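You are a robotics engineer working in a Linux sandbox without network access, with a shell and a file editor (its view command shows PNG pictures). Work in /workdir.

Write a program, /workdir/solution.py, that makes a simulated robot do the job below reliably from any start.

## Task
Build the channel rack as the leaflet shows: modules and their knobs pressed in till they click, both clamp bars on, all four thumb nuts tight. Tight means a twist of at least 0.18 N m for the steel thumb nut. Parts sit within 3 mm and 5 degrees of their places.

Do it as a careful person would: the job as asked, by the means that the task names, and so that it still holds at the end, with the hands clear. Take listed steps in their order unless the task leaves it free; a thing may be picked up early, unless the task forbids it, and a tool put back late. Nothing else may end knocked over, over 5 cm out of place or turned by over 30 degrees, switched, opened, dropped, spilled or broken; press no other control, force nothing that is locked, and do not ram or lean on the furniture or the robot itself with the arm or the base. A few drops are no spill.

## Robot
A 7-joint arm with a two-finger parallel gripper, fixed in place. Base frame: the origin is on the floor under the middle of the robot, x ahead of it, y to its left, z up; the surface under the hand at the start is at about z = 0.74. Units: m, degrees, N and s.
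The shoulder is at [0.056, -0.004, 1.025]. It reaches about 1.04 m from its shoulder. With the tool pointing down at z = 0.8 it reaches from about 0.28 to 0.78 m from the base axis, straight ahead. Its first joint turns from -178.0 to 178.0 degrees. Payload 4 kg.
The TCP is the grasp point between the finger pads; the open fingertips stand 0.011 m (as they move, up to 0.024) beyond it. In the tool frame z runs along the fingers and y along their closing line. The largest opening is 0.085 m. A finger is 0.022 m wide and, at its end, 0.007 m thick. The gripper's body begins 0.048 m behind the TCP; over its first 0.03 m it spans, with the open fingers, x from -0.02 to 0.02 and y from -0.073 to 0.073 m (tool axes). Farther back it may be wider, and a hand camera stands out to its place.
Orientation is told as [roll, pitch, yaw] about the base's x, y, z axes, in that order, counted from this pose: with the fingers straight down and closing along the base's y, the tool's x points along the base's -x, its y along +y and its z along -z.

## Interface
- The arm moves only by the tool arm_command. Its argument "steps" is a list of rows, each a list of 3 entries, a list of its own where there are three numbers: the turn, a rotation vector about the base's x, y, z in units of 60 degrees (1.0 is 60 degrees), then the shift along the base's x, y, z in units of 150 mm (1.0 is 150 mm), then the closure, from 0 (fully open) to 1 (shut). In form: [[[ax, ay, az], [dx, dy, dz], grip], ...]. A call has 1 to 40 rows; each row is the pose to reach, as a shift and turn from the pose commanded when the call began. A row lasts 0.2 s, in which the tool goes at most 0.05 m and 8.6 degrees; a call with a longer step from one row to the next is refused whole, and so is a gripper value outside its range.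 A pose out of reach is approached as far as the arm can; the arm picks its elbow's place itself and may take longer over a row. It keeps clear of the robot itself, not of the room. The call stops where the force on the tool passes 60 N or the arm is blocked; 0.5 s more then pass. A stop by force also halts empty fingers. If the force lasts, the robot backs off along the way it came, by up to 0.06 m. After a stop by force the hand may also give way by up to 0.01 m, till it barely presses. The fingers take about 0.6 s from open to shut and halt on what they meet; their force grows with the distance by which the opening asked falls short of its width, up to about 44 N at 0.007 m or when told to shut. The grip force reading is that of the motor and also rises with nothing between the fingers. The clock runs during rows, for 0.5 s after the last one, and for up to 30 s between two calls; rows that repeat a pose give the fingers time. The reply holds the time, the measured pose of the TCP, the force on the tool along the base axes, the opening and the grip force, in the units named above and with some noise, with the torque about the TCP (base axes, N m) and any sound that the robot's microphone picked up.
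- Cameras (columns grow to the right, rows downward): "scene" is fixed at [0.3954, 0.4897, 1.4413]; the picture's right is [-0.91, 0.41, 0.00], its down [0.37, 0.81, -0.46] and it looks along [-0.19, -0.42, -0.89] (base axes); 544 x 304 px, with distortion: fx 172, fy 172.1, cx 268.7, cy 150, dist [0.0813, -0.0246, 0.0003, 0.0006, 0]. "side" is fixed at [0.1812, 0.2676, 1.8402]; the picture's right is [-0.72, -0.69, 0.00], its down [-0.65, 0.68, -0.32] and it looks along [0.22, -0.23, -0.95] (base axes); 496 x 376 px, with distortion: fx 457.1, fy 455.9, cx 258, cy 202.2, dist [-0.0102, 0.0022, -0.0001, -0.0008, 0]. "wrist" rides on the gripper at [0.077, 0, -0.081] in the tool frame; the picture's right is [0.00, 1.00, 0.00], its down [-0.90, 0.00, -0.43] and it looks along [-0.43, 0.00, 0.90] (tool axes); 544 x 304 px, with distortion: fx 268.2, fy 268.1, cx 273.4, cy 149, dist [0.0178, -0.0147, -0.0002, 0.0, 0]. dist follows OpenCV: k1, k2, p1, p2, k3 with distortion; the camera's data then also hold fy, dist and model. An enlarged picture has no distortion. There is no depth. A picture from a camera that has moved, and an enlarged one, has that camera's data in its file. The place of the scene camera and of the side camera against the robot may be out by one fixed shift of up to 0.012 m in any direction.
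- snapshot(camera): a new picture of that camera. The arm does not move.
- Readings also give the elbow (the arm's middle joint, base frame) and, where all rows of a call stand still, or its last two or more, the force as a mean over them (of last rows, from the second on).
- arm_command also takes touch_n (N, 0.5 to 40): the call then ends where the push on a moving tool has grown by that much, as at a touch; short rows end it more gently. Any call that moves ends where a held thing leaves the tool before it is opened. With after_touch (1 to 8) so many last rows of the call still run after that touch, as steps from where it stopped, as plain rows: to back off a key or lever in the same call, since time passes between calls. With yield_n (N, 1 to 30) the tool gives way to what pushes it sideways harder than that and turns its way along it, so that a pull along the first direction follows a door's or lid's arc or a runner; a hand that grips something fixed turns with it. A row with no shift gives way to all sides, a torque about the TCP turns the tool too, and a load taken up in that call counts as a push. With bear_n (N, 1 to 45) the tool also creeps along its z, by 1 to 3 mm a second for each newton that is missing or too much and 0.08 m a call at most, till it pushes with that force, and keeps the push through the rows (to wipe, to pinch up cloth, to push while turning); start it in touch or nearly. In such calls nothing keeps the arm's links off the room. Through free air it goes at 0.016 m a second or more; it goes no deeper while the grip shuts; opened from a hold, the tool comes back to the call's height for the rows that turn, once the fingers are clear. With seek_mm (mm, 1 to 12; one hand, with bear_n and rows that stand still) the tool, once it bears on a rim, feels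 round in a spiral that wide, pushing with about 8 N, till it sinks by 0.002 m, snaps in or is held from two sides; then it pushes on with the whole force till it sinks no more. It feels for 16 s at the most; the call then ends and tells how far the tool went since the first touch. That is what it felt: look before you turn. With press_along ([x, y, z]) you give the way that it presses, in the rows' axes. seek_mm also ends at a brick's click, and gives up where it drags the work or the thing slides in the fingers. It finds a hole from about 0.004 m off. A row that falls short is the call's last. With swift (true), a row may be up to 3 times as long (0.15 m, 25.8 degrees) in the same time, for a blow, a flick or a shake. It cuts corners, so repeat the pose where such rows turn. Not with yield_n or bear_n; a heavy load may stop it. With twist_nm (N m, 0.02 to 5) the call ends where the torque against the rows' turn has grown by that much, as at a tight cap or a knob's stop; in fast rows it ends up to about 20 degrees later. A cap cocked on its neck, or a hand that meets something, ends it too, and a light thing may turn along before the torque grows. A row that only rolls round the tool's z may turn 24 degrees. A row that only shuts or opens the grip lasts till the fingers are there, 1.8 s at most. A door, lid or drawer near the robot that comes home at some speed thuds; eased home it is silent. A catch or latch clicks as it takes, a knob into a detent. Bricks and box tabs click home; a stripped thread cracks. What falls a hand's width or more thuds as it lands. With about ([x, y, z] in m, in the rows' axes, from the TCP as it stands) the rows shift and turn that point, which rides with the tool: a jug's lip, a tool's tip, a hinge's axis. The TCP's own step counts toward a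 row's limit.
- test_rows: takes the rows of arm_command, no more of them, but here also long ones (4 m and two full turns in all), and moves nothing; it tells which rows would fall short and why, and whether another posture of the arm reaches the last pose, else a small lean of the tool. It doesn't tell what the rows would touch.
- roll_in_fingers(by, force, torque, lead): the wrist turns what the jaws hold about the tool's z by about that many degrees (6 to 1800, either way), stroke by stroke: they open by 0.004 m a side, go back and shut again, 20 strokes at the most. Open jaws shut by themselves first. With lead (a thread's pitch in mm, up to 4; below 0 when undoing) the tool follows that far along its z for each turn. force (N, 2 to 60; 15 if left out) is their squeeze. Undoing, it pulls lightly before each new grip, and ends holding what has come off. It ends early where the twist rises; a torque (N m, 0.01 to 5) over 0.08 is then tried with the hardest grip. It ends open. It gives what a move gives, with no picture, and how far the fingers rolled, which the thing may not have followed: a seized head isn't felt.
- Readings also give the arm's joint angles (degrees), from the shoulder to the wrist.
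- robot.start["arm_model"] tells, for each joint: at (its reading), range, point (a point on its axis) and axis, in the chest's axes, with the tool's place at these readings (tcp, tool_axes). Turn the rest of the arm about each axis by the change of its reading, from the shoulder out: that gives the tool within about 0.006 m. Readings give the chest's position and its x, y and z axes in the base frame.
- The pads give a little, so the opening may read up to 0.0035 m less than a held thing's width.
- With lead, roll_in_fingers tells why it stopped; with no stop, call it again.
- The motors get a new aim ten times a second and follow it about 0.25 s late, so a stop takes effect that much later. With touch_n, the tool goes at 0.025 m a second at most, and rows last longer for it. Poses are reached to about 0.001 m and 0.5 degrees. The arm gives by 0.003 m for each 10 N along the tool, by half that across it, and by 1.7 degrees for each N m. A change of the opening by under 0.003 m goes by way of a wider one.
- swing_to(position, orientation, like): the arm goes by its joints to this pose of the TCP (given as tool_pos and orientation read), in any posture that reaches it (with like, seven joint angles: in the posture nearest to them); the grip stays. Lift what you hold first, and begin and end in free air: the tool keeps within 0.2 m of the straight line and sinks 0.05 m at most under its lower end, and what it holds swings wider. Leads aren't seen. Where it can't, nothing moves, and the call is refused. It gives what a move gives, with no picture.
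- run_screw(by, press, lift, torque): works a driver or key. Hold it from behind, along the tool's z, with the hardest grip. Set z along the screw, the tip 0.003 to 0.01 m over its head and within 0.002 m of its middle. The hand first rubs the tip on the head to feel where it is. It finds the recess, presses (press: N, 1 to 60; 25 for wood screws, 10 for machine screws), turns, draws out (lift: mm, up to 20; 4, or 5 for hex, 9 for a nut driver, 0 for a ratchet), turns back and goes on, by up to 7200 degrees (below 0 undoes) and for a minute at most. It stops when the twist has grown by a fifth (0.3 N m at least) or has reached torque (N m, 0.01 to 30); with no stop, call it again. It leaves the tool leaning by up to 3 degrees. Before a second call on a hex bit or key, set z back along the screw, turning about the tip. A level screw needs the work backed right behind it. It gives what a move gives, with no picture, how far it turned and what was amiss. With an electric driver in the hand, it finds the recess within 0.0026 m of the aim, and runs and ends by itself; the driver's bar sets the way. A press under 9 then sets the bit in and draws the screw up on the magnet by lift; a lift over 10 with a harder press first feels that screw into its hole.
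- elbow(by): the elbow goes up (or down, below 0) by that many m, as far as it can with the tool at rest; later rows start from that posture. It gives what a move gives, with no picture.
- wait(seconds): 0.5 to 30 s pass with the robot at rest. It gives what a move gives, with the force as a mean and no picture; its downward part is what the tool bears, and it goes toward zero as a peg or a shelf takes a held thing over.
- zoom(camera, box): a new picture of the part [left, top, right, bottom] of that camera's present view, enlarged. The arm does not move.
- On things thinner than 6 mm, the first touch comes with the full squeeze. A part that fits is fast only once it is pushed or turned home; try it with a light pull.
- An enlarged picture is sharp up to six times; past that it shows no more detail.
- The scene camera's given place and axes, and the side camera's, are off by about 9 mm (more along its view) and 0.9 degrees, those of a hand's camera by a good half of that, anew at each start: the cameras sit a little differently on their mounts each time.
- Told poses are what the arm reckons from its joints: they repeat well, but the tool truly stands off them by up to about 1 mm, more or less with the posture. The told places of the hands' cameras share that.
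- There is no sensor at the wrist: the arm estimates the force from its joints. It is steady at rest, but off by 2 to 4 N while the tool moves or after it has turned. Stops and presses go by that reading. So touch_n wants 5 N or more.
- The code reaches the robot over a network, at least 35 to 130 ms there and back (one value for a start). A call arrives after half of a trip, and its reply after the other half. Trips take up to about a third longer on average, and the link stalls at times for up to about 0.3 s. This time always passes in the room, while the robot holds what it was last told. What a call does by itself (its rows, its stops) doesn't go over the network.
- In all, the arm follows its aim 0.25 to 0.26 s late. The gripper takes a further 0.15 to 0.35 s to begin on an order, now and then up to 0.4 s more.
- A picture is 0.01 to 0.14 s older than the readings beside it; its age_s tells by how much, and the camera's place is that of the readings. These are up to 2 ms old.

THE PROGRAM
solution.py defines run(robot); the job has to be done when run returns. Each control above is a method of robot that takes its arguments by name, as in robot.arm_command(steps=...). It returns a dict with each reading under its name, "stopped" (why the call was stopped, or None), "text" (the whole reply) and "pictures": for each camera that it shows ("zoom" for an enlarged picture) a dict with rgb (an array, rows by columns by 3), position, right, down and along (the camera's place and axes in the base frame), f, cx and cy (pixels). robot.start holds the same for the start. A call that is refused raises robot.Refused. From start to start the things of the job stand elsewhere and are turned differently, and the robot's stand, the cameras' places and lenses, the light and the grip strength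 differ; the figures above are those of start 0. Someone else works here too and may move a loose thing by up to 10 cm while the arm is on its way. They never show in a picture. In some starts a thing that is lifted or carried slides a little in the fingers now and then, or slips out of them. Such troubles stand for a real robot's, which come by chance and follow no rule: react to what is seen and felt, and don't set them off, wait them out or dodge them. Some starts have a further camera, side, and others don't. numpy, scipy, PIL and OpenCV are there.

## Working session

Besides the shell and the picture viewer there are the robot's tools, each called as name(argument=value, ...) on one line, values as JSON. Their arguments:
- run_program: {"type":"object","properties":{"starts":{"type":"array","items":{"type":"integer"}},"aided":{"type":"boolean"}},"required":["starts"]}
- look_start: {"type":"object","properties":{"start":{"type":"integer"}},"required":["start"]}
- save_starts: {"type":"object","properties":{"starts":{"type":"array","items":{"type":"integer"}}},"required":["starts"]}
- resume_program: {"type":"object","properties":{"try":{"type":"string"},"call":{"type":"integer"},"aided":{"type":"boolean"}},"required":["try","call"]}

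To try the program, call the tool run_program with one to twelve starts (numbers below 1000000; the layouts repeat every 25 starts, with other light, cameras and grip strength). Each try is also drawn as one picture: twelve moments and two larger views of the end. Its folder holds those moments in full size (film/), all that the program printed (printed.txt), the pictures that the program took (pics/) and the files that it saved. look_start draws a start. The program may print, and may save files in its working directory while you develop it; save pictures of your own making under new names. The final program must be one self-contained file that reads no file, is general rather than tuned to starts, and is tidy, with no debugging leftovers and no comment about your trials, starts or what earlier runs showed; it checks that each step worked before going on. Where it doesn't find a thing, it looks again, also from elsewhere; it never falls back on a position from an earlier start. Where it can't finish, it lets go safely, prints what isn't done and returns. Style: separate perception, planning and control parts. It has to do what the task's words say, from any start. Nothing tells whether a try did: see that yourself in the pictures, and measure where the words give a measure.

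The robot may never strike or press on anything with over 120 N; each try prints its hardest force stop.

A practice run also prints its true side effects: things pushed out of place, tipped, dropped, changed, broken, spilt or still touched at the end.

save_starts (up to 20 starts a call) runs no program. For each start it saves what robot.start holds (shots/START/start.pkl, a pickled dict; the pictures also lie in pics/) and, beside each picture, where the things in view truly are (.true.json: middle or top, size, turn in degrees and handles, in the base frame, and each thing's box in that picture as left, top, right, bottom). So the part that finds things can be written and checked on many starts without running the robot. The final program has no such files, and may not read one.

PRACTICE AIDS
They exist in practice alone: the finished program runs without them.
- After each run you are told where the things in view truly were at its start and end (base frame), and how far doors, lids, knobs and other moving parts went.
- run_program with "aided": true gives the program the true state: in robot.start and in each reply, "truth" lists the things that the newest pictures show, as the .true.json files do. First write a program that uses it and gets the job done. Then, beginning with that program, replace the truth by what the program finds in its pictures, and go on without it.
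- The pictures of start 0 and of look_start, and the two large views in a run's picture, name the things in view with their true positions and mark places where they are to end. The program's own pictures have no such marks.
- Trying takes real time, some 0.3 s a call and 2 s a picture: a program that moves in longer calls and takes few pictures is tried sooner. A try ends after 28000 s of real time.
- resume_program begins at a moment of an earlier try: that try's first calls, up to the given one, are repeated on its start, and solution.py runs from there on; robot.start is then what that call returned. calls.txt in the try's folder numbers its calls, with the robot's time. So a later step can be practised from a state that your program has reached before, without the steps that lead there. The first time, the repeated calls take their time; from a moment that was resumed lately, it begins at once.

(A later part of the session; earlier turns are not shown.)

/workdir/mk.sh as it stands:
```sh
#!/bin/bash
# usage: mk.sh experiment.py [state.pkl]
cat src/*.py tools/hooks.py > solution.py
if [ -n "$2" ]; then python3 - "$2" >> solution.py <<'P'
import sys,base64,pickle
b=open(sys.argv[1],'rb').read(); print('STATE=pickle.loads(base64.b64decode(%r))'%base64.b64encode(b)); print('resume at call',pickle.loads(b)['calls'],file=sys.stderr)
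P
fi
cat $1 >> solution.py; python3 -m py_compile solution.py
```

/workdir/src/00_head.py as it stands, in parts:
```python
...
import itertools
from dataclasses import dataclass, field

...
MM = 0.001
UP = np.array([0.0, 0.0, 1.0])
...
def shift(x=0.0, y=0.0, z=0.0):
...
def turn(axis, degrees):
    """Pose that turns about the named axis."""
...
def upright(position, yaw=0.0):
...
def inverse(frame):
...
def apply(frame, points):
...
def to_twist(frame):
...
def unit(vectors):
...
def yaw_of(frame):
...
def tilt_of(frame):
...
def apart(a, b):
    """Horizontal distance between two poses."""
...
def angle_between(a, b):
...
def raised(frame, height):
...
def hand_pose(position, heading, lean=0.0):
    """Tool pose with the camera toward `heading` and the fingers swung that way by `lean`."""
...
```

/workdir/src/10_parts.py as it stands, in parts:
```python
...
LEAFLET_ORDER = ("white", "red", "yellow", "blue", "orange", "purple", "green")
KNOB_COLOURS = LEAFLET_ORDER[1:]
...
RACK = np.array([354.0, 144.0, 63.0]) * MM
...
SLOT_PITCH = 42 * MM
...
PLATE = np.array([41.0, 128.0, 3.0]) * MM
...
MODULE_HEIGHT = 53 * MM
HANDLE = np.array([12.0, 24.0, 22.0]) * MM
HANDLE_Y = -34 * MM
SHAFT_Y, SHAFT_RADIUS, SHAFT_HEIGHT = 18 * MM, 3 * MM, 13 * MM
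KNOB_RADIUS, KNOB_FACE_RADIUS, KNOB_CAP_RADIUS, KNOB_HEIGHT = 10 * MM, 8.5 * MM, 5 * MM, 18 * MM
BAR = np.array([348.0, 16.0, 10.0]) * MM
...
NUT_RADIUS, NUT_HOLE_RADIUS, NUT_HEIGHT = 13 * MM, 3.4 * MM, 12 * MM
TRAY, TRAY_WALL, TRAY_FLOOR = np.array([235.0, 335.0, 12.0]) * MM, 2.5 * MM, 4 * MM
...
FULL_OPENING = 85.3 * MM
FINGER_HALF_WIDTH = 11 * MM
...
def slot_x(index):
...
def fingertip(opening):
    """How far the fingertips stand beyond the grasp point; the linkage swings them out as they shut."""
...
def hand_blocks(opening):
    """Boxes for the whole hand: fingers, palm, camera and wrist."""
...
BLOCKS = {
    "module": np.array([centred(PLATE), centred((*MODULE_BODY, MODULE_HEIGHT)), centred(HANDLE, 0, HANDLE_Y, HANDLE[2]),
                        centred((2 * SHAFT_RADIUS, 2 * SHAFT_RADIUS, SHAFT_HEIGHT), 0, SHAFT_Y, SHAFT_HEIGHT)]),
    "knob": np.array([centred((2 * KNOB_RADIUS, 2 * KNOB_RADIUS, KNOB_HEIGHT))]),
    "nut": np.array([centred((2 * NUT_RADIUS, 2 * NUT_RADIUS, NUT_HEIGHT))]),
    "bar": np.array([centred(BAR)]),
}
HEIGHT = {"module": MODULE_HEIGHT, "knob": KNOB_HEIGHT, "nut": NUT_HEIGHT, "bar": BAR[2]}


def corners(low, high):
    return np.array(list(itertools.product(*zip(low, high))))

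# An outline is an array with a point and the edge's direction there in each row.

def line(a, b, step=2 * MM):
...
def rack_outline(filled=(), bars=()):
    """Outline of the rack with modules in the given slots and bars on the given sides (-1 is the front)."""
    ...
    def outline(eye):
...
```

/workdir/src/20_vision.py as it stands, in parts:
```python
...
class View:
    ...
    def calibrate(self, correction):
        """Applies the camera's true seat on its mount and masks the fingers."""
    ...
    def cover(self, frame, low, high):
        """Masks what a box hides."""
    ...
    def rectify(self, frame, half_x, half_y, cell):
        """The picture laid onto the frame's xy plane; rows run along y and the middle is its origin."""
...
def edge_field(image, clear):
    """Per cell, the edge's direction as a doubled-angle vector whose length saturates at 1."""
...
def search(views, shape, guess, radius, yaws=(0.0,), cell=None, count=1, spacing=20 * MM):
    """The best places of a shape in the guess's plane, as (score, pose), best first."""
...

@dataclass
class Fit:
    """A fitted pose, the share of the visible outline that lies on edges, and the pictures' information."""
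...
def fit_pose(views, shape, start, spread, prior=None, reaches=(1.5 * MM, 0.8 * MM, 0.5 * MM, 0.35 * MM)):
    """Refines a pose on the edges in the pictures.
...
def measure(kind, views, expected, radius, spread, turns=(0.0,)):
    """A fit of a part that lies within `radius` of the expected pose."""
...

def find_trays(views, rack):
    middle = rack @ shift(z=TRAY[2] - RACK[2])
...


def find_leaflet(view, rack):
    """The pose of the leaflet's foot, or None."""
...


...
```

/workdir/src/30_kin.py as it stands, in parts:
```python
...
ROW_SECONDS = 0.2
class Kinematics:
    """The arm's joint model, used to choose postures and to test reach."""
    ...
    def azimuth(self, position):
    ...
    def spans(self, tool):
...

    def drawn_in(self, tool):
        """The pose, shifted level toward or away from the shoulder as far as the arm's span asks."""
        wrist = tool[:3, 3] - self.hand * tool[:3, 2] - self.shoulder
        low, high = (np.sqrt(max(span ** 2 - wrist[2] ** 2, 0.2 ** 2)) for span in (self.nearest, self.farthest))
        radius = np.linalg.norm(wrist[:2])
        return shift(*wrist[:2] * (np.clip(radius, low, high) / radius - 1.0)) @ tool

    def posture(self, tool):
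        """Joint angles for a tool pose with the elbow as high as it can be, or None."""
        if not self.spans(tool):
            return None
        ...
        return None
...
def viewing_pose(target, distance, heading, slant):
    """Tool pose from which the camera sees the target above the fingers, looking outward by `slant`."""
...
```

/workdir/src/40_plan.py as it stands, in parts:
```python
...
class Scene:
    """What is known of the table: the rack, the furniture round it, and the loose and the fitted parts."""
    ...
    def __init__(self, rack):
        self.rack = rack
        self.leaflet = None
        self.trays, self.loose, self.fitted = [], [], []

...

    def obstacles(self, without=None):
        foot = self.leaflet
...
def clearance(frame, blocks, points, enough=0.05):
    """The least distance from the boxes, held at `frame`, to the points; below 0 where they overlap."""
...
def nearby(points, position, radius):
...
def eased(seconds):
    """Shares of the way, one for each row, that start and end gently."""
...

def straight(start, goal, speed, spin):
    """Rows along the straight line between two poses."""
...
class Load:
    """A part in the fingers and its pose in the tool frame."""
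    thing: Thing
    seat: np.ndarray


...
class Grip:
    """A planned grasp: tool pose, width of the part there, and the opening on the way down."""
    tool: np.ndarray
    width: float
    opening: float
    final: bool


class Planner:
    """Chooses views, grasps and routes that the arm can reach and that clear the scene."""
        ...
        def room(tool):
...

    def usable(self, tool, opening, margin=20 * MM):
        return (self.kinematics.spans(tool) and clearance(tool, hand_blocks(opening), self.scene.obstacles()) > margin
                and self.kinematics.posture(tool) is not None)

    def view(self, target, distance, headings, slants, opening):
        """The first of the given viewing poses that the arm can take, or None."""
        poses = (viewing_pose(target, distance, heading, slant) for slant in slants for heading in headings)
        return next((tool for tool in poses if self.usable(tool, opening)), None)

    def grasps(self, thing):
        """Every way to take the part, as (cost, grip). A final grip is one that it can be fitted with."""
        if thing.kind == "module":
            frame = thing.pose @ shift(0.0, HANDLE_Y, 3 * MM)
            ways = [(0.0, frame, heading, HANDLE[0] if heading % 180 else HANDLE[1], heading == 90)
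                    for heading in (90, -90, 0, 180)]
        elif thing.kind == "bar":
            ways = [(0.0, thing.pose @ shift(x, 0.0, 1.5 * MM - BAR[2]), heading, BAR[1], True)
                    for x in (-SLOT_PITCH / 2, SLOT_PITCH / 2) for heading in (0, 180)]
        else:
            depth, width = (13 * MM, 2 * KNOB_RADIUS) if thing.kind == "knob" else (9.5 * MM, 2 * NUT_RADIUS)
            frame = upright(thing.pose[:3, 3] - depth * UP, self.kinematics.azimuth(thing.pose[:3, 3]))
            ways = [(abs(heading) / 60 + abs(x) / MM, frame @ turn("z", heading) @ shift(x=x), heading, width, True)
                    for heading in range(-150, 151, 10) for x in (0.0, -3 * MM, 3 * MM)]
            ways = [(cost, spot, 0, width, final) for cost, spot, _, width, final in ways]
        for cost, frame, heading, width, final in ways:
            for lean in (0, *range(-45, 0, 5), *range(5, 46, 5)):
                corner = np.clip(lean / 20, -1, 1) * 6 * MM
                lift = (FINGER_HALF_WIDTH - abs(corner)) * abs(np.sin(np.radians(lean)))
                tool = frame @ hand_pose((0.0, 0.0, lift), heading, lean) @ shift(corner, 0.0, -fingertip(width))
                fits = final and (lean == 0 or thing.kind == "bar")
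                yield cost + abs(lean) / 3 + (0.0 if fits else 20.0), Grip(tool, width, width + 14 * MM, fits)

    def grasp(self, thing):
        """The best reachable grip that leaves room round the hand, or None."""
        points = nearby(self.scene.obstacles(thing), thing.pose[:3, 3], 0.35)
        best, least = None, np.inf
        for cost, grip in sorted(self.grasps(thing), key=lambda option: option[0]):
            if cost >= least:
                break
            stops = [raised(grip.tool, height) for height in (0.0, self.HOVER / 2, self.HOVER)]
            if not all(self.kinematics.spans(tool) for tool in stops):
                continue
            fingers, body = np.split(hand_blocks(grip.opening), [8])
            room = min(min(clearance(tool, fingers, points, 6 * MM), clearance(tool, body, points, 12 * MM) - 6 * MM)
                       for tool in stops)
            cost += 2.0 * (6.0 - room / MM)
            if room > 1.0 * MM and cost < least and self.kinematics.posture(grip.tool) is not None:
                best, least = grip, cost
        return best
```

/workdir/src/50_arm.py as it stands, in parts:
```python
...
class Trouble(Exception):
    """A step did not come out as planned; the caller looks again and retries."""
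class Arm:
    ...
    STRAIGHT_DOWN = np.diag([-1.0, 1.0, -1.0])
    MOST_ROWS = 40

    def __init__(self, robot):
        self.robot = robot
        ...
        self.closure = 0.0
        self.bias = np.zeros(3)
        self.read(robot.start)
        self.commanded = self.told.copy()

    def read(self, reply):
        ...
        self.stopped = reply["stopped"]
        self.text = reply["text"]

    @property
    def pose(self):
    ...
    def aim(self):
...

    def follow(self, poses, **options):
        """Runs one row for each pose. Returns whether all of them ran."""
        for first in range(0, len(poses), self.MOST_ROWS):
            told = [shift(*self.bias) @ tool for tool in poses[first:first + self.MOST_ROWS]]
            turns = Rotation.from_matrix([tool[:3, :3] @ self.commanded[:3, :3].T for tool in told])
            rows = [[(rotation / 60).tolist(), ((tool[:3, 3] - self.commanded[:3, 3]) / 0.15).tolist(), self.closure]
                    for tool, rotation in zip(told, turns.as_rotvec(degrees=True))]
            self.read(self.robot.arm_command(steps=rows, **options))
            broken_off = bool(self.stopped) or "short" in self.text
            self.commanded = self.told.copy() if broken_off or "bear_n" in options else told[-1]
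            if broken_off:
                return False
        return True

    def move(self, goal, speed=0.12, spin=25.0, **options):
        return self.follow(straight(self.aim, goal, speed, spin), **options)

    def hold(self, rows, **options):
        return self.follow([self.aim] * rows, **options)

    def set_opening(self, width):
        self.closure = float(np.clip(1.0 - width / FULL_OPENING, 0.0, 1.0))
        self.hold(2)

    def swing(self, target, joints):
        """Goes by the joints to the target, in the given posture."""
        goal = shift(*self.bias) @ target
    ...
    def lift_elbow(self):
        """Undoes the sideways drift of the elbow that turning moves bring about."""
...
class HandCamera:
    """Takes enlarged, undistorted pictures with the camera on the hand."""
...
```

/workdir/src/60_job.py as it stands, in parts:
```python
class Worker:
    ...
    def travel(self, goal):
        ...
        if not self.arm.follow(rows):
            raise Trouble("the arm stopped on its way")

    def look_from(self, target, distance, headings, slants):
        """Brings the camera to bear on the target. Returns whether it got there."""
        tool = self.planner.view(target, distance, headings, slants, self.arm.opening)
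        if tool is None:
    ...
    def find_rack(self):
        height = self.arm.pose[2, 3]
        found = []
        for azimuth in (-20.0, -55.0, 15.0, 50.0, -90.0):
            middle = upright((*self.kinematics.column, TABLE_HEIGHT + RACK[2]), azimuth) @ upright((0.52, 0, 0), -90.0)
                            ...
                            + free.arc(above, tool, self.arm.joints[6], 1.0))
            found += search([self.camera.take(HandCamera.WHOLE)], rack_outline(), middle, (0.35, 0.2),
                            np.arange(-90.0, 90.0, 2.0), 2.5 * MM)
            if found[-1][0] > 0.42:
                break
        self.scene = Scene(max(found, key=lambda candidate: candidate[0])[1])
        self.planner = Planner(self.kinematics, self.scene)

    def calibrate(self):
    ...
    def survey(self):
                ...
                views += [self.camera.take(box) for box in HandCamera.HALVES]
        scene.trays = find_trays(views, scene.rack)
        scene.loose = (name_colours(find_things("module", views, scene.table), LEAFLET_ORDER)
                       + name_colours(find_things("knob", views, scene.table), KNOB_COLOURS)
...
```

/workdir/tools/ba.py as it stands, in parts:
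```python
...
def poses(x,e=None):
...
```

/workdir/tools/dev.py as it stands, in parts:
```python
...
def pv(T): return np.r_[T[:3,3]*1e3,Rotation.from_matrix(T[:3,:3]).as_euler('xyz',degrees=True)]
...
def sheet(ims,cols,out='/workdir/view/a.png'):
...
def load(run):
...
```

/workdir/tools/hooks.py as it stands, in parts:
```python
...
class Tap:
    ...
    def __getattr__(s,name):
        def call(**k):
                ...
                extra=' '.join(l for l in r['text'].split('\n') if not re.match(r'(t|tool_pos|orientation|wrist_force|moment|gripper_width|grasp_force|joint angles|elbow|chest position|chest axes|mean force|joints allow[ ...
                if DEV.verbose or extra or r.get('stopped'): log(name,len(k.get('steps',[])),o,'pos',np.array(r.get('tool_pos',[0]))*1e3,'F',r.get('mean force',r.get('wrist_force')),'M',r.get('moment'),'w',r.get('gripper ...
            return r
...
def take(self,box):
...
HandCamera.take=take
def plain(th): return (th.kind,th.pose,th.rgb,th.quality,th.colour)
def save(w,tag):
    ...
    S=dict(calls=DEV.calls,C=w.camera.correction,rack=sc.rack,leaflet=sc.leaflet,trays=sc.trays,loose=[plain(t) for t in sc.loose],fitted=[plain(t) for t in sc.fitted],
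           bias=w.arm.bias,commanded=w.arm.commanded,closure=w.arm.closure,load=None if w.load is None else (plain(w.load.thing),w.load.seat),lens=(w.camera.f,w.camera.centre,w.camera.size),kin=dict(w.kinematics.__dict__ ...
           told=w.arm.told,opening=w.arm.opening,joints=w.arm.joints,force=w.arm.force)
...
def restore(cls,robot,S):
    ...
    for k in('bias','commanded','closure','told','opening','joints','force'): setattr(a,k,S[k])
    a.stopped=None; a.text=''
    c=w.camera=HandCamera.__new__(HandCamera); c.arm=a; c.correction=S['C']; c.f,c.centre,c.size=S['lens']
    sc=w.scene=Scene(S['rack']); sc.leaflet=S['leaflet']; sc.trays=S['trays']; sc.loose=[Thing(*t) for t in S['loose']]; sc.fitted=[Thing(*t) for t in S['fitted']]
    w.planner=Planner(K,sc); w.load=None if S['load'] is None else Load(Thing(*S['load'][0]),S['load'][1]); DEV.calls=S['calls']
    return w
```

```bash
cd /workdir && python3 - <<'E'
s=open('src/50_arm.py').read()
a=s.index('    def follow('); b=s.index('    def move(')
s=s[:a]+'''    def follow(self, poses, **options):
        """Runs one row for each pose. Returns whether all of them ran."""
        for first in range(0, len(poses), self.MOST_ROWS):
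            told = [shift(*self.bias) @ tool for tool in poses[first:first + self.MOST_ROWS]]
            turns = Rotation.from_matrix([tool[:3, :3] @ self.commanded[:3, :3].T for tool in told])
            rows = [[(rotation / 60).tolist(), ((tool[:3, 3] - self.commanded[:3, 3]) / 0.15).tolist(), self.closure]
                    for tool, rotation in zip(told, turns.as_rotvec(degrees=True))]
            self.read(self.robot.arm_command(steps=rows, **options))
            if self.stopped or "out of reach" in self.text:
                self.commanded = self.nearest_on(self.commanded, told[-1])
                return False
            self.commanded = told[-1]
            if "bear_n" in options:
                self.commanded = raised(self.told, -self.GIVE * options["bear_n"])
            elif np.linalg.norm(self.force) < 10.0:
                self.commanded = self.nearest_on(self.commanded, self.commanded)
        return True

    def nearest_on(self, start, end):
        """Where the commanded pose is left when the tool halts on its way along a line."""
        way = unit(end[:3, 3] - start[:3, 3])
        spot = pose(end[:3, :3], end[:3, 3] + way * ((self.told[:3, 3] - end[:3, 3]) @ way))
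        close = np.linalg.norm(spot[:3, 3] - self.told[:3, 3]) < 1.5 * MM and angle_between(spot, self.told) < 1.0
        return spot if close else self.told.copy()

'''+s[b:]
s=s.replace('''    MOST_ROWS = 40
''','''    MOST_ROWS = 40
    GIVE = 0.42 * MM  # how far the commanded pose runs ahead for each newton of push
''')
s=s.replace('''    def hold(self''','''    def feel(self, goal, force, speed=0.025):
        """Goes toward the goal till the tool meets that force. Returns how far above the goal it ended."""
        count = max(1, int(np.ceil(np.linalg.norm(goal[:3, 3] - self.aim[:3, 3]) / (speed * ROW_SECONDS))))
        self.follow(between(self.aim, goal, np.arange(1, count + 1) / count) + [goal], touch_n=force)
        return self.pose[2, 3] - goal[2, 3]

    def hold(self''')
s=s.replace('''        self.text = reply["text"]
''','''        self.text = reply["text"]
        self.sounds += " " + str(reply.get("heard", ""))
''').replace('''        self.bias = np.zeros(3)
''','''        self.bias = np.zeros(3)
        self.sounds = ""
''')
open('src/50_arm.py','w').write(s)

s=open('src/40_plan.py').read()
a=s.index('def straight('); b=s.index('@dataclass\nclass Load')
s=s[:a]+'''def between(start, goal, shares):
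    way = goal[:3, 3] - start[:3, 3]
    rotation = Rotation.from_matrix(goal[:3, :3] @ start[:3, :3].T).as_rotvec()
    return [pose(Rotation.from_rotvec(rotation * share).as_matrix() @ start[:3, :3], start[:3, 3] + way * share)
            for share in shares]


def straight(start, goal, speed, spin):
    """Rows along the straight line between two poses."""
    seconds = max(np.linalg.norm(goal[:3, 3] - start[:3, 3]) / speed, angle_between(start, goal) / spin)
    return between(start, goal, eased(seconds))


'''+s[b:]
s=s.replace('''        self.leaflet = None
''','''        self.leaflet = self.room = None
''')
s=s.replace('''    def obstacles(self''','''    def place(self, kind, x, y=0.0):
        """Where a part belongs, at the given spot of the rack."""
        return self.rack @ shift(x, y, FITTED_HEIGHT[kind])

    def obstacles(self''')
s=s.replace('''        poses = (viewing_pose(target, distance, heading, slant) for slant in slants for heading in headings)
        return next((tool for tool in poses if self.usable(tool, opening)), None)
''','''        poses = [viewing_pose(target, distance, heading, slant) for slant in slants for heading in headings]
        poses.sort(key=lambda tool: apart(tool, self.kinematics.drawn_in(tool)) > 0.02)
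        return next((tool for tool in poses if self.usable(tool, opening)), None)
''')
s+='''    def resting_place(self, load):
        """A clear spot within easy reach to set the load down on, as the part's pose there, or None."""
        thing, scene = load.thing, self.scene
        points = scene.obstacles(thing)
        spine, radius = ([(0, y, 0) for y in (-0.04, 0, 0.04)], 0.03) if thing.kind == "module" else ([(0, 0, 0)], 0.022)
        places = []
        for x, y in itertools.product(np.arange(-0.48, 0.481, 0.015), np.arange(-0.2, 0.121, 0.015)):
            spot = apply(scene.rack, (x, y, HEIGHT[thing.kind] + TRAY_FLOOR - RACK[2]))
            reach = np.linalg.norm(spot[:2] - self.kinematics.column)
            for twist in (0.0, 45.0, -45.0, 90.0, -90.0) if thing.kind == "module" else (0.0,):
                place = upright(spot, self.kinematics.azimuth(spot) + twist - yaw_of(inverse(load.seat)))
                if 0.38 < reach < 0.66 and scene.room.at(apply(place, spine)).min() > radius:
                    places.append((apart(place, thing.pose) + abs(twist) / 900 + max(reach - 0.58, 0.0) * 3, place))
        for _, place in sorted(places, key=lambda option: option[0]):
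            tool = place @ inverse(load.seat)
            if clearance(place, BLOCKS[thing.kind] + [[0, 0, -1], [0, 0, 1]], points) < 18 * MM:
                continue
            if self.usable(tool, 0.04, 12 * MM, thing) and self.kinematics.spans(raised(tool, self.HOVER)):
                grip = self.grasp(replace(thing, pose=place))
                if grip is not None and grip.final:
                    return place
        return None


'''
s=s.replace('''        return best


    def resting''','''        return best

    def resting''')
s=s.replace('''    def usable(self, tool, opening, margin=20 * MM):
        return (self.kinematics.spans(tool) and clearance(tool, hand_blocks(opening), self.scene.obstacles()) > margin
                and self.kinematics.posture(tool) is not None)''','''    def usable(self, tool, opening, margin=20 * MM, without=None):
        return (self.kinematics.spans(tool) and self.kinematics.posture(tool) is not None
                and clearance(tool, hand_blocks(opening), self.scene.obstacles(without)) > margin)''')
open('src/40_plan.py','w').write(s)

s=open('src/30_kin.py').read()
a=s.index('    def drawn_in('); b=s.index('    def posture(')
s=s[:a]+'''    def drawn_in(self, tool):
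        """The pose, shifted level so that the arm is neither stretched out nor has its upper arm upright."""
        wrist = tool[:3, 3] - self.hand * tool[:3, 2] - self.shoulder
        forward, up = self.upper * np.sin(np.radians(10.0)), self.upper * np.cos(np.radians(10.0))
        low = max(forward + np.sqrt(max(self.fore ** 2 - min(wrist[2] - up, 0.0) ** 2, 0.0)), self.nearest)
        high = np.sqrt(max(self.farthest ** 2 - wrist[2] ** 2, low ** 2))
        radius = np.linalg.norm(wrist[:2])
        return shift(*wrist[:2] * (np.clip(radius, low, high) / radius - 1.0)) @ tool

'''+s[b:]
open('src/30_kin.py','w').write(s)

s=open('src/00_head.py').read().replace('dataclass, field','dataclass, replace'); open('src/00_head.py','w').write(s)
s=open('src/10_parts.py').read()
s=s.replace('''"bar": BAR[2]}
''','''"bar": BAR[2]}
FITTED_HEIGHT = {"module": PLATE[2], "knob": PLATE[2] + 3 * MM + KNOB_HEIGHT, "bar": PLATE[2] + BAR[2],
                 "nut": PLATE[2] + BAR[2] + NUT_HEIGHT}
''')
s=s.replace('''# An outline is an array''','''def extent(kind, frame, margin=10 * MM):
    """The corners of a box round a part."""
    return apply(frame, corners(BLOCKS[kind][:, 0].min(axis=0) - margin, BLOCKS[kind][:, 1].max(axis=0) + margin))


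# An outline is an array''')
open('src/10_parts.py','w').write(s)

s=open('src/20_vision.py').read()
s=s.replace('''def find_leaflet(''','''class Room:
    """For each spot of the table, how far round it the pictures show plain, empty surface."""

    HALF, CELL = (0.6, 0.3), 2 * MM

    def __init__(self, views, rack):
        self.frame = rack @ shift(z=TRAY_FLOOR - RACK[2])
        planes = [view.rectify(self.frame, *self.HALF, self.CELL) for view in views]
        seen = np.sum([clear for _, clear in planes], axis=0)
        edges = sum(np.linalg.norm(edge_field(*plane), axis=2) for plane in planes) / np.maximum(seen, 1)
        plain = (cv2.GaussianBlur(edges, (0, 0), 1.0) < 0.22) & (seen > 0)
        self.radius = cv2.distanceTransform(plain.astype(np.uint8), cv2.DIST_L2, 5) * self.CELL

    def at(self, points):
        cells = np.round((apply(inverse(self.frame), points)[:, :2] + self.HALF) / self.CELL).astype(int)
        return self.radius[cells[:, 1], cells[:, 0]]


def find_leaflet(''')
open('src/20_vision.py','w').write(s)
E
cat > /tmp/a.py <<'E'
exec(open('/workdir/tools/dev.py').read())
ims=[]
for r in ['011_start15','011_start20','011_start23','011_start2','011_start7','011_start9']:
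    D=load(r); m=mosaic(D['survey'],D['R']@shift(z=-.059),.6,.3,.002); rm=Room(D['survey'],D['R']).radius[::-1]
    m[rm==0]//=3; m[rm>.022,1]=200; m[rm>.03,2]=200; ims.append(m)
sheet(ims,3)
K=Kinematics(pickle.load(open('shots/0/start.pkl','rb')))
for z in(.8,.9,1.0,1.1,1.2):
    T=K.drawn_in(hand_pose((.26,0,z),0)); print(pv(T),K.posture(T))
E
python3 /tmp/a.py
```

```text
[310.1   -0.01 800.   180.     0.     0.  ] [ -0.35  23.06   0.   141.2    0.01  15.75   0.32]
[347.8   -0.01 900.   180.     0.     0.  ] [ -0.31  10.03   0.   126.94   0.    43.04   0.29]
[ 419.56   -0.02 1000.    180.      0.      0.  ] [ -0.25  10.03   0.   104.36  -0.    65.62   0.23]
[ 446.18   -0.02 1100.    180.      0.      0.  ] [-0.23 10.03  0.   85.41 -0.   84.56  0.22]
[ 447.6    -0.02 1200.    180.      0.      0.  ] [ -0.23  11.18   0.    65.63  -0.01 103.2    0.22]
```

View /workdir/view/a.png

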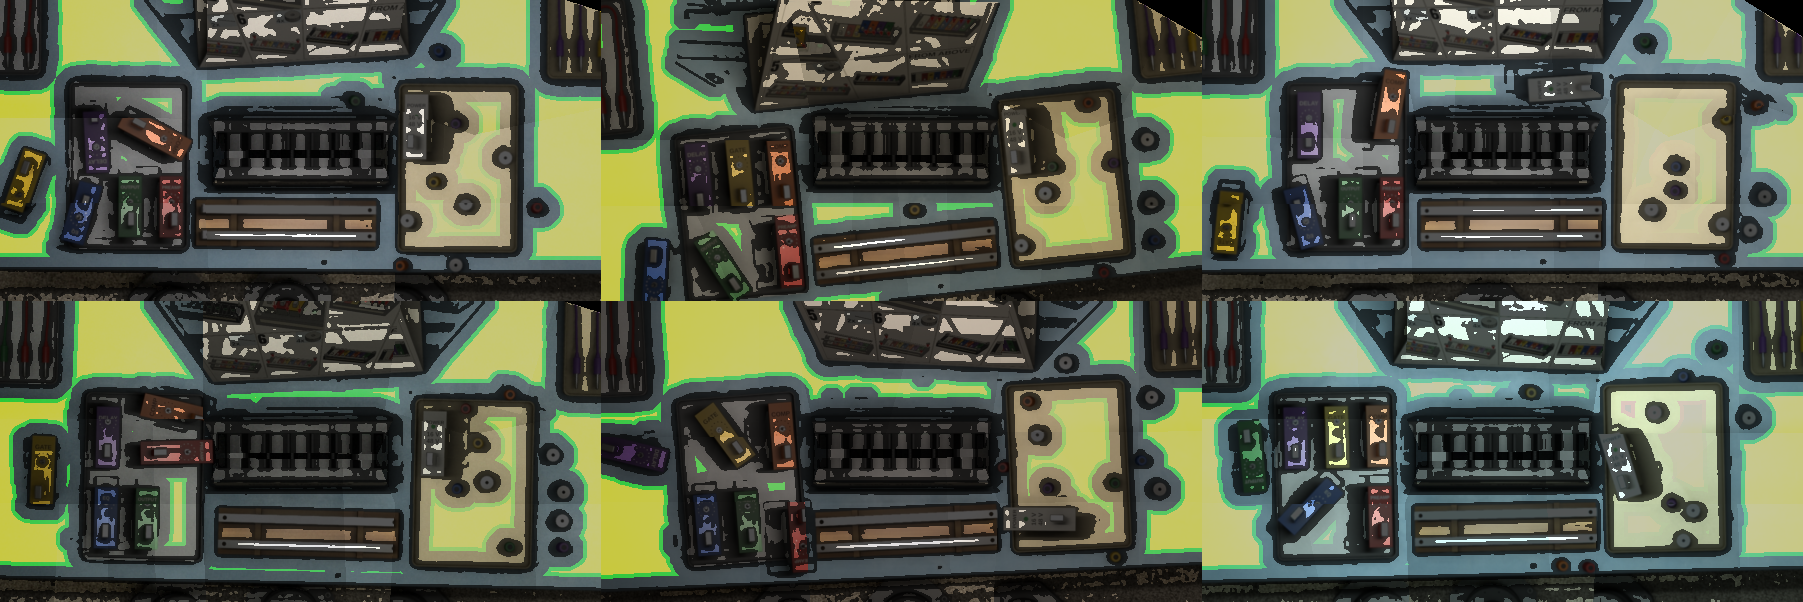

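```bash
cd /workdir && python3 - <<'E'
s=open('src/40_plan.py').read()
a=s.index('    def grasps('); b=s.index('    def resting_place(')
s=s[:a]+'''    def grasps(self, thing):
        """Every way to take the part, as (cost, tool pose, width of the part there)."""
        if thing.kind == "module":
            frame = thing.pose @ shift(0.0, HANDLE_Y, 3 * MM)
            ways = [(cost, frame @ turn("z", heading), HANDLE[0] if heading % 180 else HANDLE[1])
                    for cost, heading in ((0.0, 90), (8.0, -90), (6.0, 0), (6.0, 180))]
        elif thing.kind == "bar":
            ways = [(0.0, thing.pose @ upright((x, 0.0, 1.5 * MM - BAR[2]), heading), BAR[1])
                    for x in (-SLOT_PITCH / 2, SLOT_PITCH / 2) for heading in (0, 180)]
        else:
            depth, width = (13 * MM, 2 * KNOB_RADIUS) if thing.kind == "knob" else (9.5 * MM, 2 * NUT_RADIUS)
            frame = upright(thing.pose[:3, 3] - depth * UP, self.kinematics.azimuth(thing.pose[:3, 3]))
            ways = [(abs(heading) / 60 + abs(x) / MM, frame @ turn("z", heading) @ shift(x=x), width)
                    for heading in range(-150, 151, 10) for x in (0.0, -3 * MM, 3 * MM)]
        for (cost, frame, width), lean in itertools.product(ways, range(-45, 46, 5)):
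            corner = np.clip(lean / 20, -1, 1) * 6 * MM
            lift = (FINGER_HALF_WIDTH - abs(corner)) * abs(np.sin(np.radians(lean)))
            tool = frame @ hand_pose((0.0, 0.0, lift), 0.0, lean) @ shift(corner, 0.0, -fingertip(width))
            yield cost + abs(lean) / (3 if lean > 0 else 2), tool, width

    def room_for_hand(self, tool, opening, points):
        """The room round the fingers, up to 6 mm, on the way down to a pose; the body needs 6 mm more."""
        stops = [raised(tool, height) for height in (0.0, self.HOVER / 2, self.HOVER)]
        if not all(self.kinematics.spans(stop) for stop in stops):
            return -1.0
        fingers, body = np.split(hand_blocks(opening), [8])
        return min(min(clearance(stop, fingers, points, 6 * MM), clearance(stop, body, points, 12 * MM) - 6 * MM)
                   for stop in stops)

    def delivery(self, kind, seat, width, place, points):
        """The part's pose at its place, turned as its symmetry allows so that the hand fits there, or None."""
        if kind in ("knob", "nut"):
            natural = self.scene.back - yaw_of(place @ inverse(seat))
            turns = natural + np.array([0.0, 20.0, -20.0, 45.0, -45.0, 90.0, -90.0])
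        else:
            turns = (0.0, 180.0) if kind == "bar" else (0.0,)
        for angle in turns:
            tool = place @ turn("z", angle) @ inverse(seat)
            if self.room_for_hand(tool, width + 8 * MM, points) > 1.0 * MM and self.kinematics.posture(tool) is not None:
                return place @ turn("z", angle)
        return None

    def grasp(self, thing, place):
        """The best reachable grip that leaves room round the hand, or None."""
        obstacles = self.scene.obstacles(thing)
        points, points_there = (nearby(obstacles, frame[:3, 3], 0.35) for frame in (thing.pose, place))
        best, least = None, np.inf
        for cost, tool, width in sorted(self.grasps(thing), key=lambda option: option[0]):
            if cost >= least:
                break
            room = self.room_for_hand(tool, width + 14 * MM, points)
            cost += 2.0 * (6.0 - room / MM)
            if room < 1.0 * MM or cost >= least or self.kinematics.posture(tool) is None:
                continue
            if thing.kind == "nut":
                direct = tool[2, 2] < -0.999
            else:
                direct = self.delivery(thing.kind, inverse(tool) @ thing.pose, width, place, points_there) is not None
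            cost += 0.0 if direct else 15.0
            if cost < least:
                best, least = Grip(tool, width, direct), cost
        return best

'''+s[b:]
s=s.replace('''    """A planned grasp: tool pose, width of the part there, and the opening on the way down."""
    tool: np.ndarray
    width: float
    opening: float
    final: bool
''','''    """A planned grasp: tool pose, width of the part there, and whether it can be fitted without a new grasp."""
    tool: np.ndarray
    width: float
    direct: bool
''').replace('''    """A part in the fingers and its pose in the tool frame."""
    thing: Thing
    seat: np.ndarray
''','''    """A part in the fingers, its pose in the tool frame and its width between the pads."""
    thing: Thing
    seat: np.ndarray
    width: float
''')
s=s.replace('def resting_place(self, load):','def resting_place(self, load, home):').replace('''                grip = self.grasp(replace(thing, pose=place))
                if grip is not None and grip.final:''','''                grip = self.grasp(replace(thing, pose=place), home)
                if grip is not None and grip.direct:''')
s=s.replace('''    def obstacles(self''','''    def outline(self):
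        """The rack's outline with what is fitted so far."""
        spots = {kind: [apply(inverse(self.rack), thing.pose[:3, 3]) for thing in self.fitted if thing.kind == kind]
                 for kind in ("module", "bar")}
        return rack_outline([round(x / SLOT_PITCH) + 3 for x, _, _ in spots["module"]],
                            [np.sign(y) for _, y, _ in spots["bar"]])

    def obstacles(self''')
open('src/40_plan.py','w').write(s)

s=open('src/60_job.py').read()
s=s.replace('''            raise Trouble("the arm stopped on its way")
''','''            raise Trouble("the arm stopped on its way")
        posture = self.kinematics.posture(goal)
        if posture is not None and posture[2] == 0.0 and abs(self.arm.joints[2]) > 22.0:
            self.arm.lift_elbow()
''')
s=s.replace('''            found += search([self.camera.take(HandCamera.WHOLE)], rack_outline(), middle, (0.35, 0.2),
                            np.arange(-90.0, 90.0, 2.0), 2.5 * MM)
            if found[-1][0] > 0.42:
                break
        self.scene = Scene(max(found, key=lambda candidate: candidate[0])[1])
        self.planner = Planner(self.kinematics, self.scene)
''','''            rack = find_rack(self.camera.take(HandCamera.WHOLE), rack_outline(), middle)
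            if rack is not None:
                self.scene = Scene(rack)
                self.planner = Planner(self.kinematics, self.scene)
                return
        raise Trouble("the rack is not in sight")
''').replace('''        height = self.arm.pose[2, 3]
        found = []
''','').replace('(-20.0, -55.0, 15.0, 50.0, -90.0)','(-20.0, 10.0, -50.0, 40.0, -80.0)')
s=s.replace('''        scene.trays = find_trays(views, scene.rack)
''','''        scene.trays, scene.room = find_trays(views, scene.rack), Room(views, scene.rack)
''')
s+='''class Builder(Worker):
    """Picks the parts up and fits them."""

    def look_closely(self, thing):
        """Measures a part from above it. Returns whether it is there."""
        view = self.camera.frame(extent(thing.kind, thing.pose, 20 * MM))
        if thing.kind == "module":
            fit = measure("module", [view], thing.pose, 12 * MM, (5, 5, 0.5, 0.7, 0.7, 4), np.arange(-6.0, 6.1, 2.0))
        else:
            fit = measure(thing.kind, [view], thing.pose, 12 * MM, (5, 5, 0.3, 0.01, 0.01, 0.01))
        note("close look", thing, fit, thing.pose)
        if fit.support < 0.6:
            return False
        level = tilt_of(fit.pose) < 3.0
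        thing.pose = upright(fit.pose[:3, 3], yaw_of(fit.pose)) if level else fit.pose
        return True

    def pick(self, thing, place):
        """Takes the part between the fingers and lifts it. Returns the grip."""
        arm = self.arm
        for _ in range(3):
            grip, before = self.planner.grasp(thing, place), thing.pose
            if grip is None:
                raise Trouble("no way to grasp it")
            arm.closure = 1.0 - (grip.width + 14 * MM) / FULL_OPENING
            self.travel(raised(grip.tool, Planner.HOVER))
            if not self.look_closely(thing):
                raise Trouble("it is not where it was seen")
            if apart(before, thing.pose) < 5 * MM:
                break
        tool = thing.pose @ inverse(before) @ grip.tool
        arm.move(raised(tool, 26 * MM))
        if arm.feel(tool, 7.0) > 3 * MM:
            raise Trouble("the fingers met something")
        arm.set_opening(0.0)
        if not -4 * MM < arm.opening - grip.width < 2 * MM:
            raise Trouble("the fingers missed it")
        seat = inverse(arm.pose) @ thing.pose
        self.load = Load(thing, seat, grip.width)
        note("gripped", thing, pv(seat), arm.opening, tilt_of(tool @ turn("x", 180)))
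        if not arm.move(raised(arm.aim, 25 * MM), speed=0.06):
            raise Trouble("it did not come along")
        return grip

    def check_load(self):
        """Measures how the part sits in the fingers."""
        load = self.load
        kind = load.thing.kind
        view = self.camera.frame(extent(kind, self.arm.pose @ load.seat))
        spread = {"module": (1, 1, 0.4, 1, 0.3, 0.5), "knob": (1, 1, 0.3, 0.3, 0.3, 0.01), "nut": (1, 1, 0.3, 0.3, 0.3, 0.01)}[kind]
        fit = measure(kind, [view], view.tool @ load.seat, 3 * MM, spread)
        note("in hand", load.thing, fit, view.tool @ load.seat)
        if fit.support < 0.6:
            raise Trouble("it has shifted in the fingers")
        load.seat = inverse(view.tool) @ fit.pose

    def check_rack(self):
        """The rack's pose as the camera sees it from here."""
        view = self.camera.take(HandCamera.WHOLE)
        if self.load:
            for low, high in BLOCKS[self.load.thing.kind]:
                view.cover(view.tool @ self.load.seat, low - 1.5 * MM, high + 1.5 * MM)
        for thing in self.scene.fitted:
            for low, high in BLOCKS[thing.kind][2:] if thing.kind == "module" else BLOCKS[thing.kind]:
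                view.cover(thing.pose, low - MM, high + MM)
        fit = fit_pose([view], self.scene.outline(), self.scene.rack, (2, 2, 0.5, 0.2, 0.2, 0.5))
        note("rack", None, fit, self.scene.rack)
        if fit.support < 0.6:
            raise Trouble("the rack is not where it was seen")
        return fit.pose

    def bring(self, thing, place, height):
        """Fetches the part and holds it above its place. Returns the tool pose at which it would be home."""
        while not self.pick(thing, place).direct:
            self.set_down(place)
        load = self.load
        place = self.planner.delivery(thing.kind, load.seat, load.width, place, self.scene.obstacles(thing))
        if place is None:
            raise Trouble("no room for the hand at the rack")
        self.travel(raised(place, height) @ inverse(load.seat))
        self.check_load()
        return self.check_rack() @ inverse(self.scene.rack) @ place @ inverse(load.seat)

    def let_go(self):
        """Opens the fingers a little and draws them straight up."""
        load, self.load = self.load, None
        load.thing.pose = self.arm.pose @ load.seat
        self.arm.set_opening(load.width + 9 * MM)
        self.arm.move(raised(self.arm.aim, Planner.HOVER))

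    def set_down(self, home):
        """Stands the load on a free spot, from where it can be taken with a better grip."""
        place = self.planner.resting_place(self.load, home)
        if place is None:
            raise Trouble("no free spot")
        self.travel(raised(place, 15 * MM) @ inverse(self.load.seat))
        self.check_load()
        self.arm.feel(raised(place, -8 * MM) @ inverse(self.load.seat), 6.0, speed=0.012)
        thing = self.load.thing
        self.let_go()
        thing.pose = upright(thing.pose[:3, 3], yaw_of(thing.pose))

    def done(self, thing, place):
        thing.pose = place
        self.scene.loose.remove(thing)
        self.scene.fitted.append(thing)

    def fit_module(self, thing, place):
        arm = self.arm
        home = self.bring(thing, place, MODULE_HEIGHT + 10 * MM)
        entry = shift(*(0.5 * MM * self.scene.rack[:3, 1])) @ home
        arm.move(raised(entry, MODULE_HEIGHT + MM), speed=0.02)
        note("entry", thing, to_twist(inverse(arm.aim) @ arm.pose) * 1e3)
        arm.sounds = ""
        left = arm.feel(raised(entry, MODULE_HEIGHT - 15 * MM), 8.0)
        note("entered", left, arm.force)
        left = arm.feel(raised(home, -12 * MM), 22.0) - 12 * MM
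        note("pressed", left, arm.sounds, arm.force)
        self.let_go()
        self.done(thing, place)

    def fit_knob(self, thing, place):
        arm = self.arm
        home = self.bring(thing, place, 40 * MM)
        arm.move(raised(home, 14 * MM), speed=0.04)
        note("entry", thing, to_twist(inverse(arm.aim) @ arm.pose) * 1e3)
        arm.sounds = ""
        left = arm.feel(raised(home, -12 * MM), 6.0, speed=0.012) - 12 * MM
        note("entered", left, arm.sounds, arm.force)
        self.camera.frame(extent("knob", place, 25 * MM))
        left = arm.feel(raised(home, -12 * MM), 22.0) - 12 * MM
        note("pressed", left, arm.sounds, arm.force)
        self.let_go()
        self.camera.frame(extent("knob", place, 25 * MM))
        self.done(thing, place)


'''
open('src/60_job.py','w').write(s)
s=open('src/20_vision.py').read()
s=s.replace('''def find_trays(''','''def find_rack(view, outline, near):
    """The rack's pose, if the view shows most of it, with its front toward the side of `near`'s front."""
    for _, frame in search([view], outline, near, (0.35, 0.2), np.arange(-90.0, 90.0, 2.0), 2.5 * MM, count=3):
        fit = fit_pose([view], outline, frame, (20, 20, 10, 1.5, 1.5, 3), reaches=np.array([4, 3, 2, 1.5, 1]) * MM)
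        if fit.support > 0.74 and fit.seen > 0.8:
            return upright(fit.pose[:3, 3], yaw_of(fit.pose))
    return None


def find_trays(''')
open('src/20_vision.py','w').write(s)
s=open('tools/hooks.py').read()
s=s.replace('def plain(th)','''def note(tag,*a):
    if len(a)==3 and isinstance(a[1],Fit):
        log(tag,a[0],'d',to_twist(inverse(a[2])@a[1].pose)*([1e3]*3+[57.3]*3),f'sup {a[1].support:.2f} seen {a[1].seen:.2f}')
        with open('fits.pkl','ab') as f: pickle.dump((DEV.calls,tag,None if a[0] is None else a[0].kind,a[1].pose,a[2]),f)
    else: log(tag,*[round(x*1e3,1) if isinstance(x,float) and abs(x)<.2 else x for x in a])
def plain(th)''').replace("(plain(w.load.thing),w.load.seat)","(plain(w.load.thing),w.load.seat,w.load.width),room=sc.room and (sc.room.frame,(sc.room.radius*1e3).clip(0,255).astype(np.uint8))").replace("S['load'][1]);","*S['load'][1:]);")
s=s.replace("a.stopped=None;","a.stopped=None; a.sounds='';").replace("    w.planner=Planner(K,sc);","""    sc.room=Room.__new__(Room); sc.room.frame,sc.room.radius=S['room'][0],S['room'][1]/1e3
    w.planner=Planner(K,sc);""").replace("    return w\n","""    if w.load: w.load.thing=min((t for t in sc.loose if t.kind==w.load.thing.kind),key=lambda t:apart(t.pose,w.load.thing.pose))
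    return w
""")
s=s.replace("if DEV.verbose or extra or r.get('stopped')","extra=re.sub(r'stopped in row.*','',extra)\n                if DEV.verbose or (extra and name!='elbow') or r.get('stopped')").replace("'|',r.get('stopped'),'|'","'|',str(r.get('stopped'))[:75],'|'")
open('tools/hooks.py','w').write(s)
E
cat > exp5.py <<'E'
def run(robot):
  try:
    w=Builder(Tap(robot)); w.find_rack(); w.calibrate(); w.survey(); sc=w.scene
    print(len(sc.loose),len(sc.trays),DEV.t); save(w,'survey')
    for kind,names,fit,y in (('module',LEAFLET_ORDER,w.fit_module,0),('knob',KNOB_COLOURS,w.fit_knob,SHAFT_Y)):
        for c in names:
            th=[t for t in sc.loose if t.kind==kind and t.colour==c][0]
            fit(th,sc.place(kind,slot_x(LEAFLET_ORDER.index(c)),y)); save(w,c+kind)
  except Exception as e:
    log(traceback.format_exc()); print(repr(e)); w.camera.take(w.camera.WHOLE); save(w,'fail')
E
./mk.sh exp5.py
```

```text
(no output)
```

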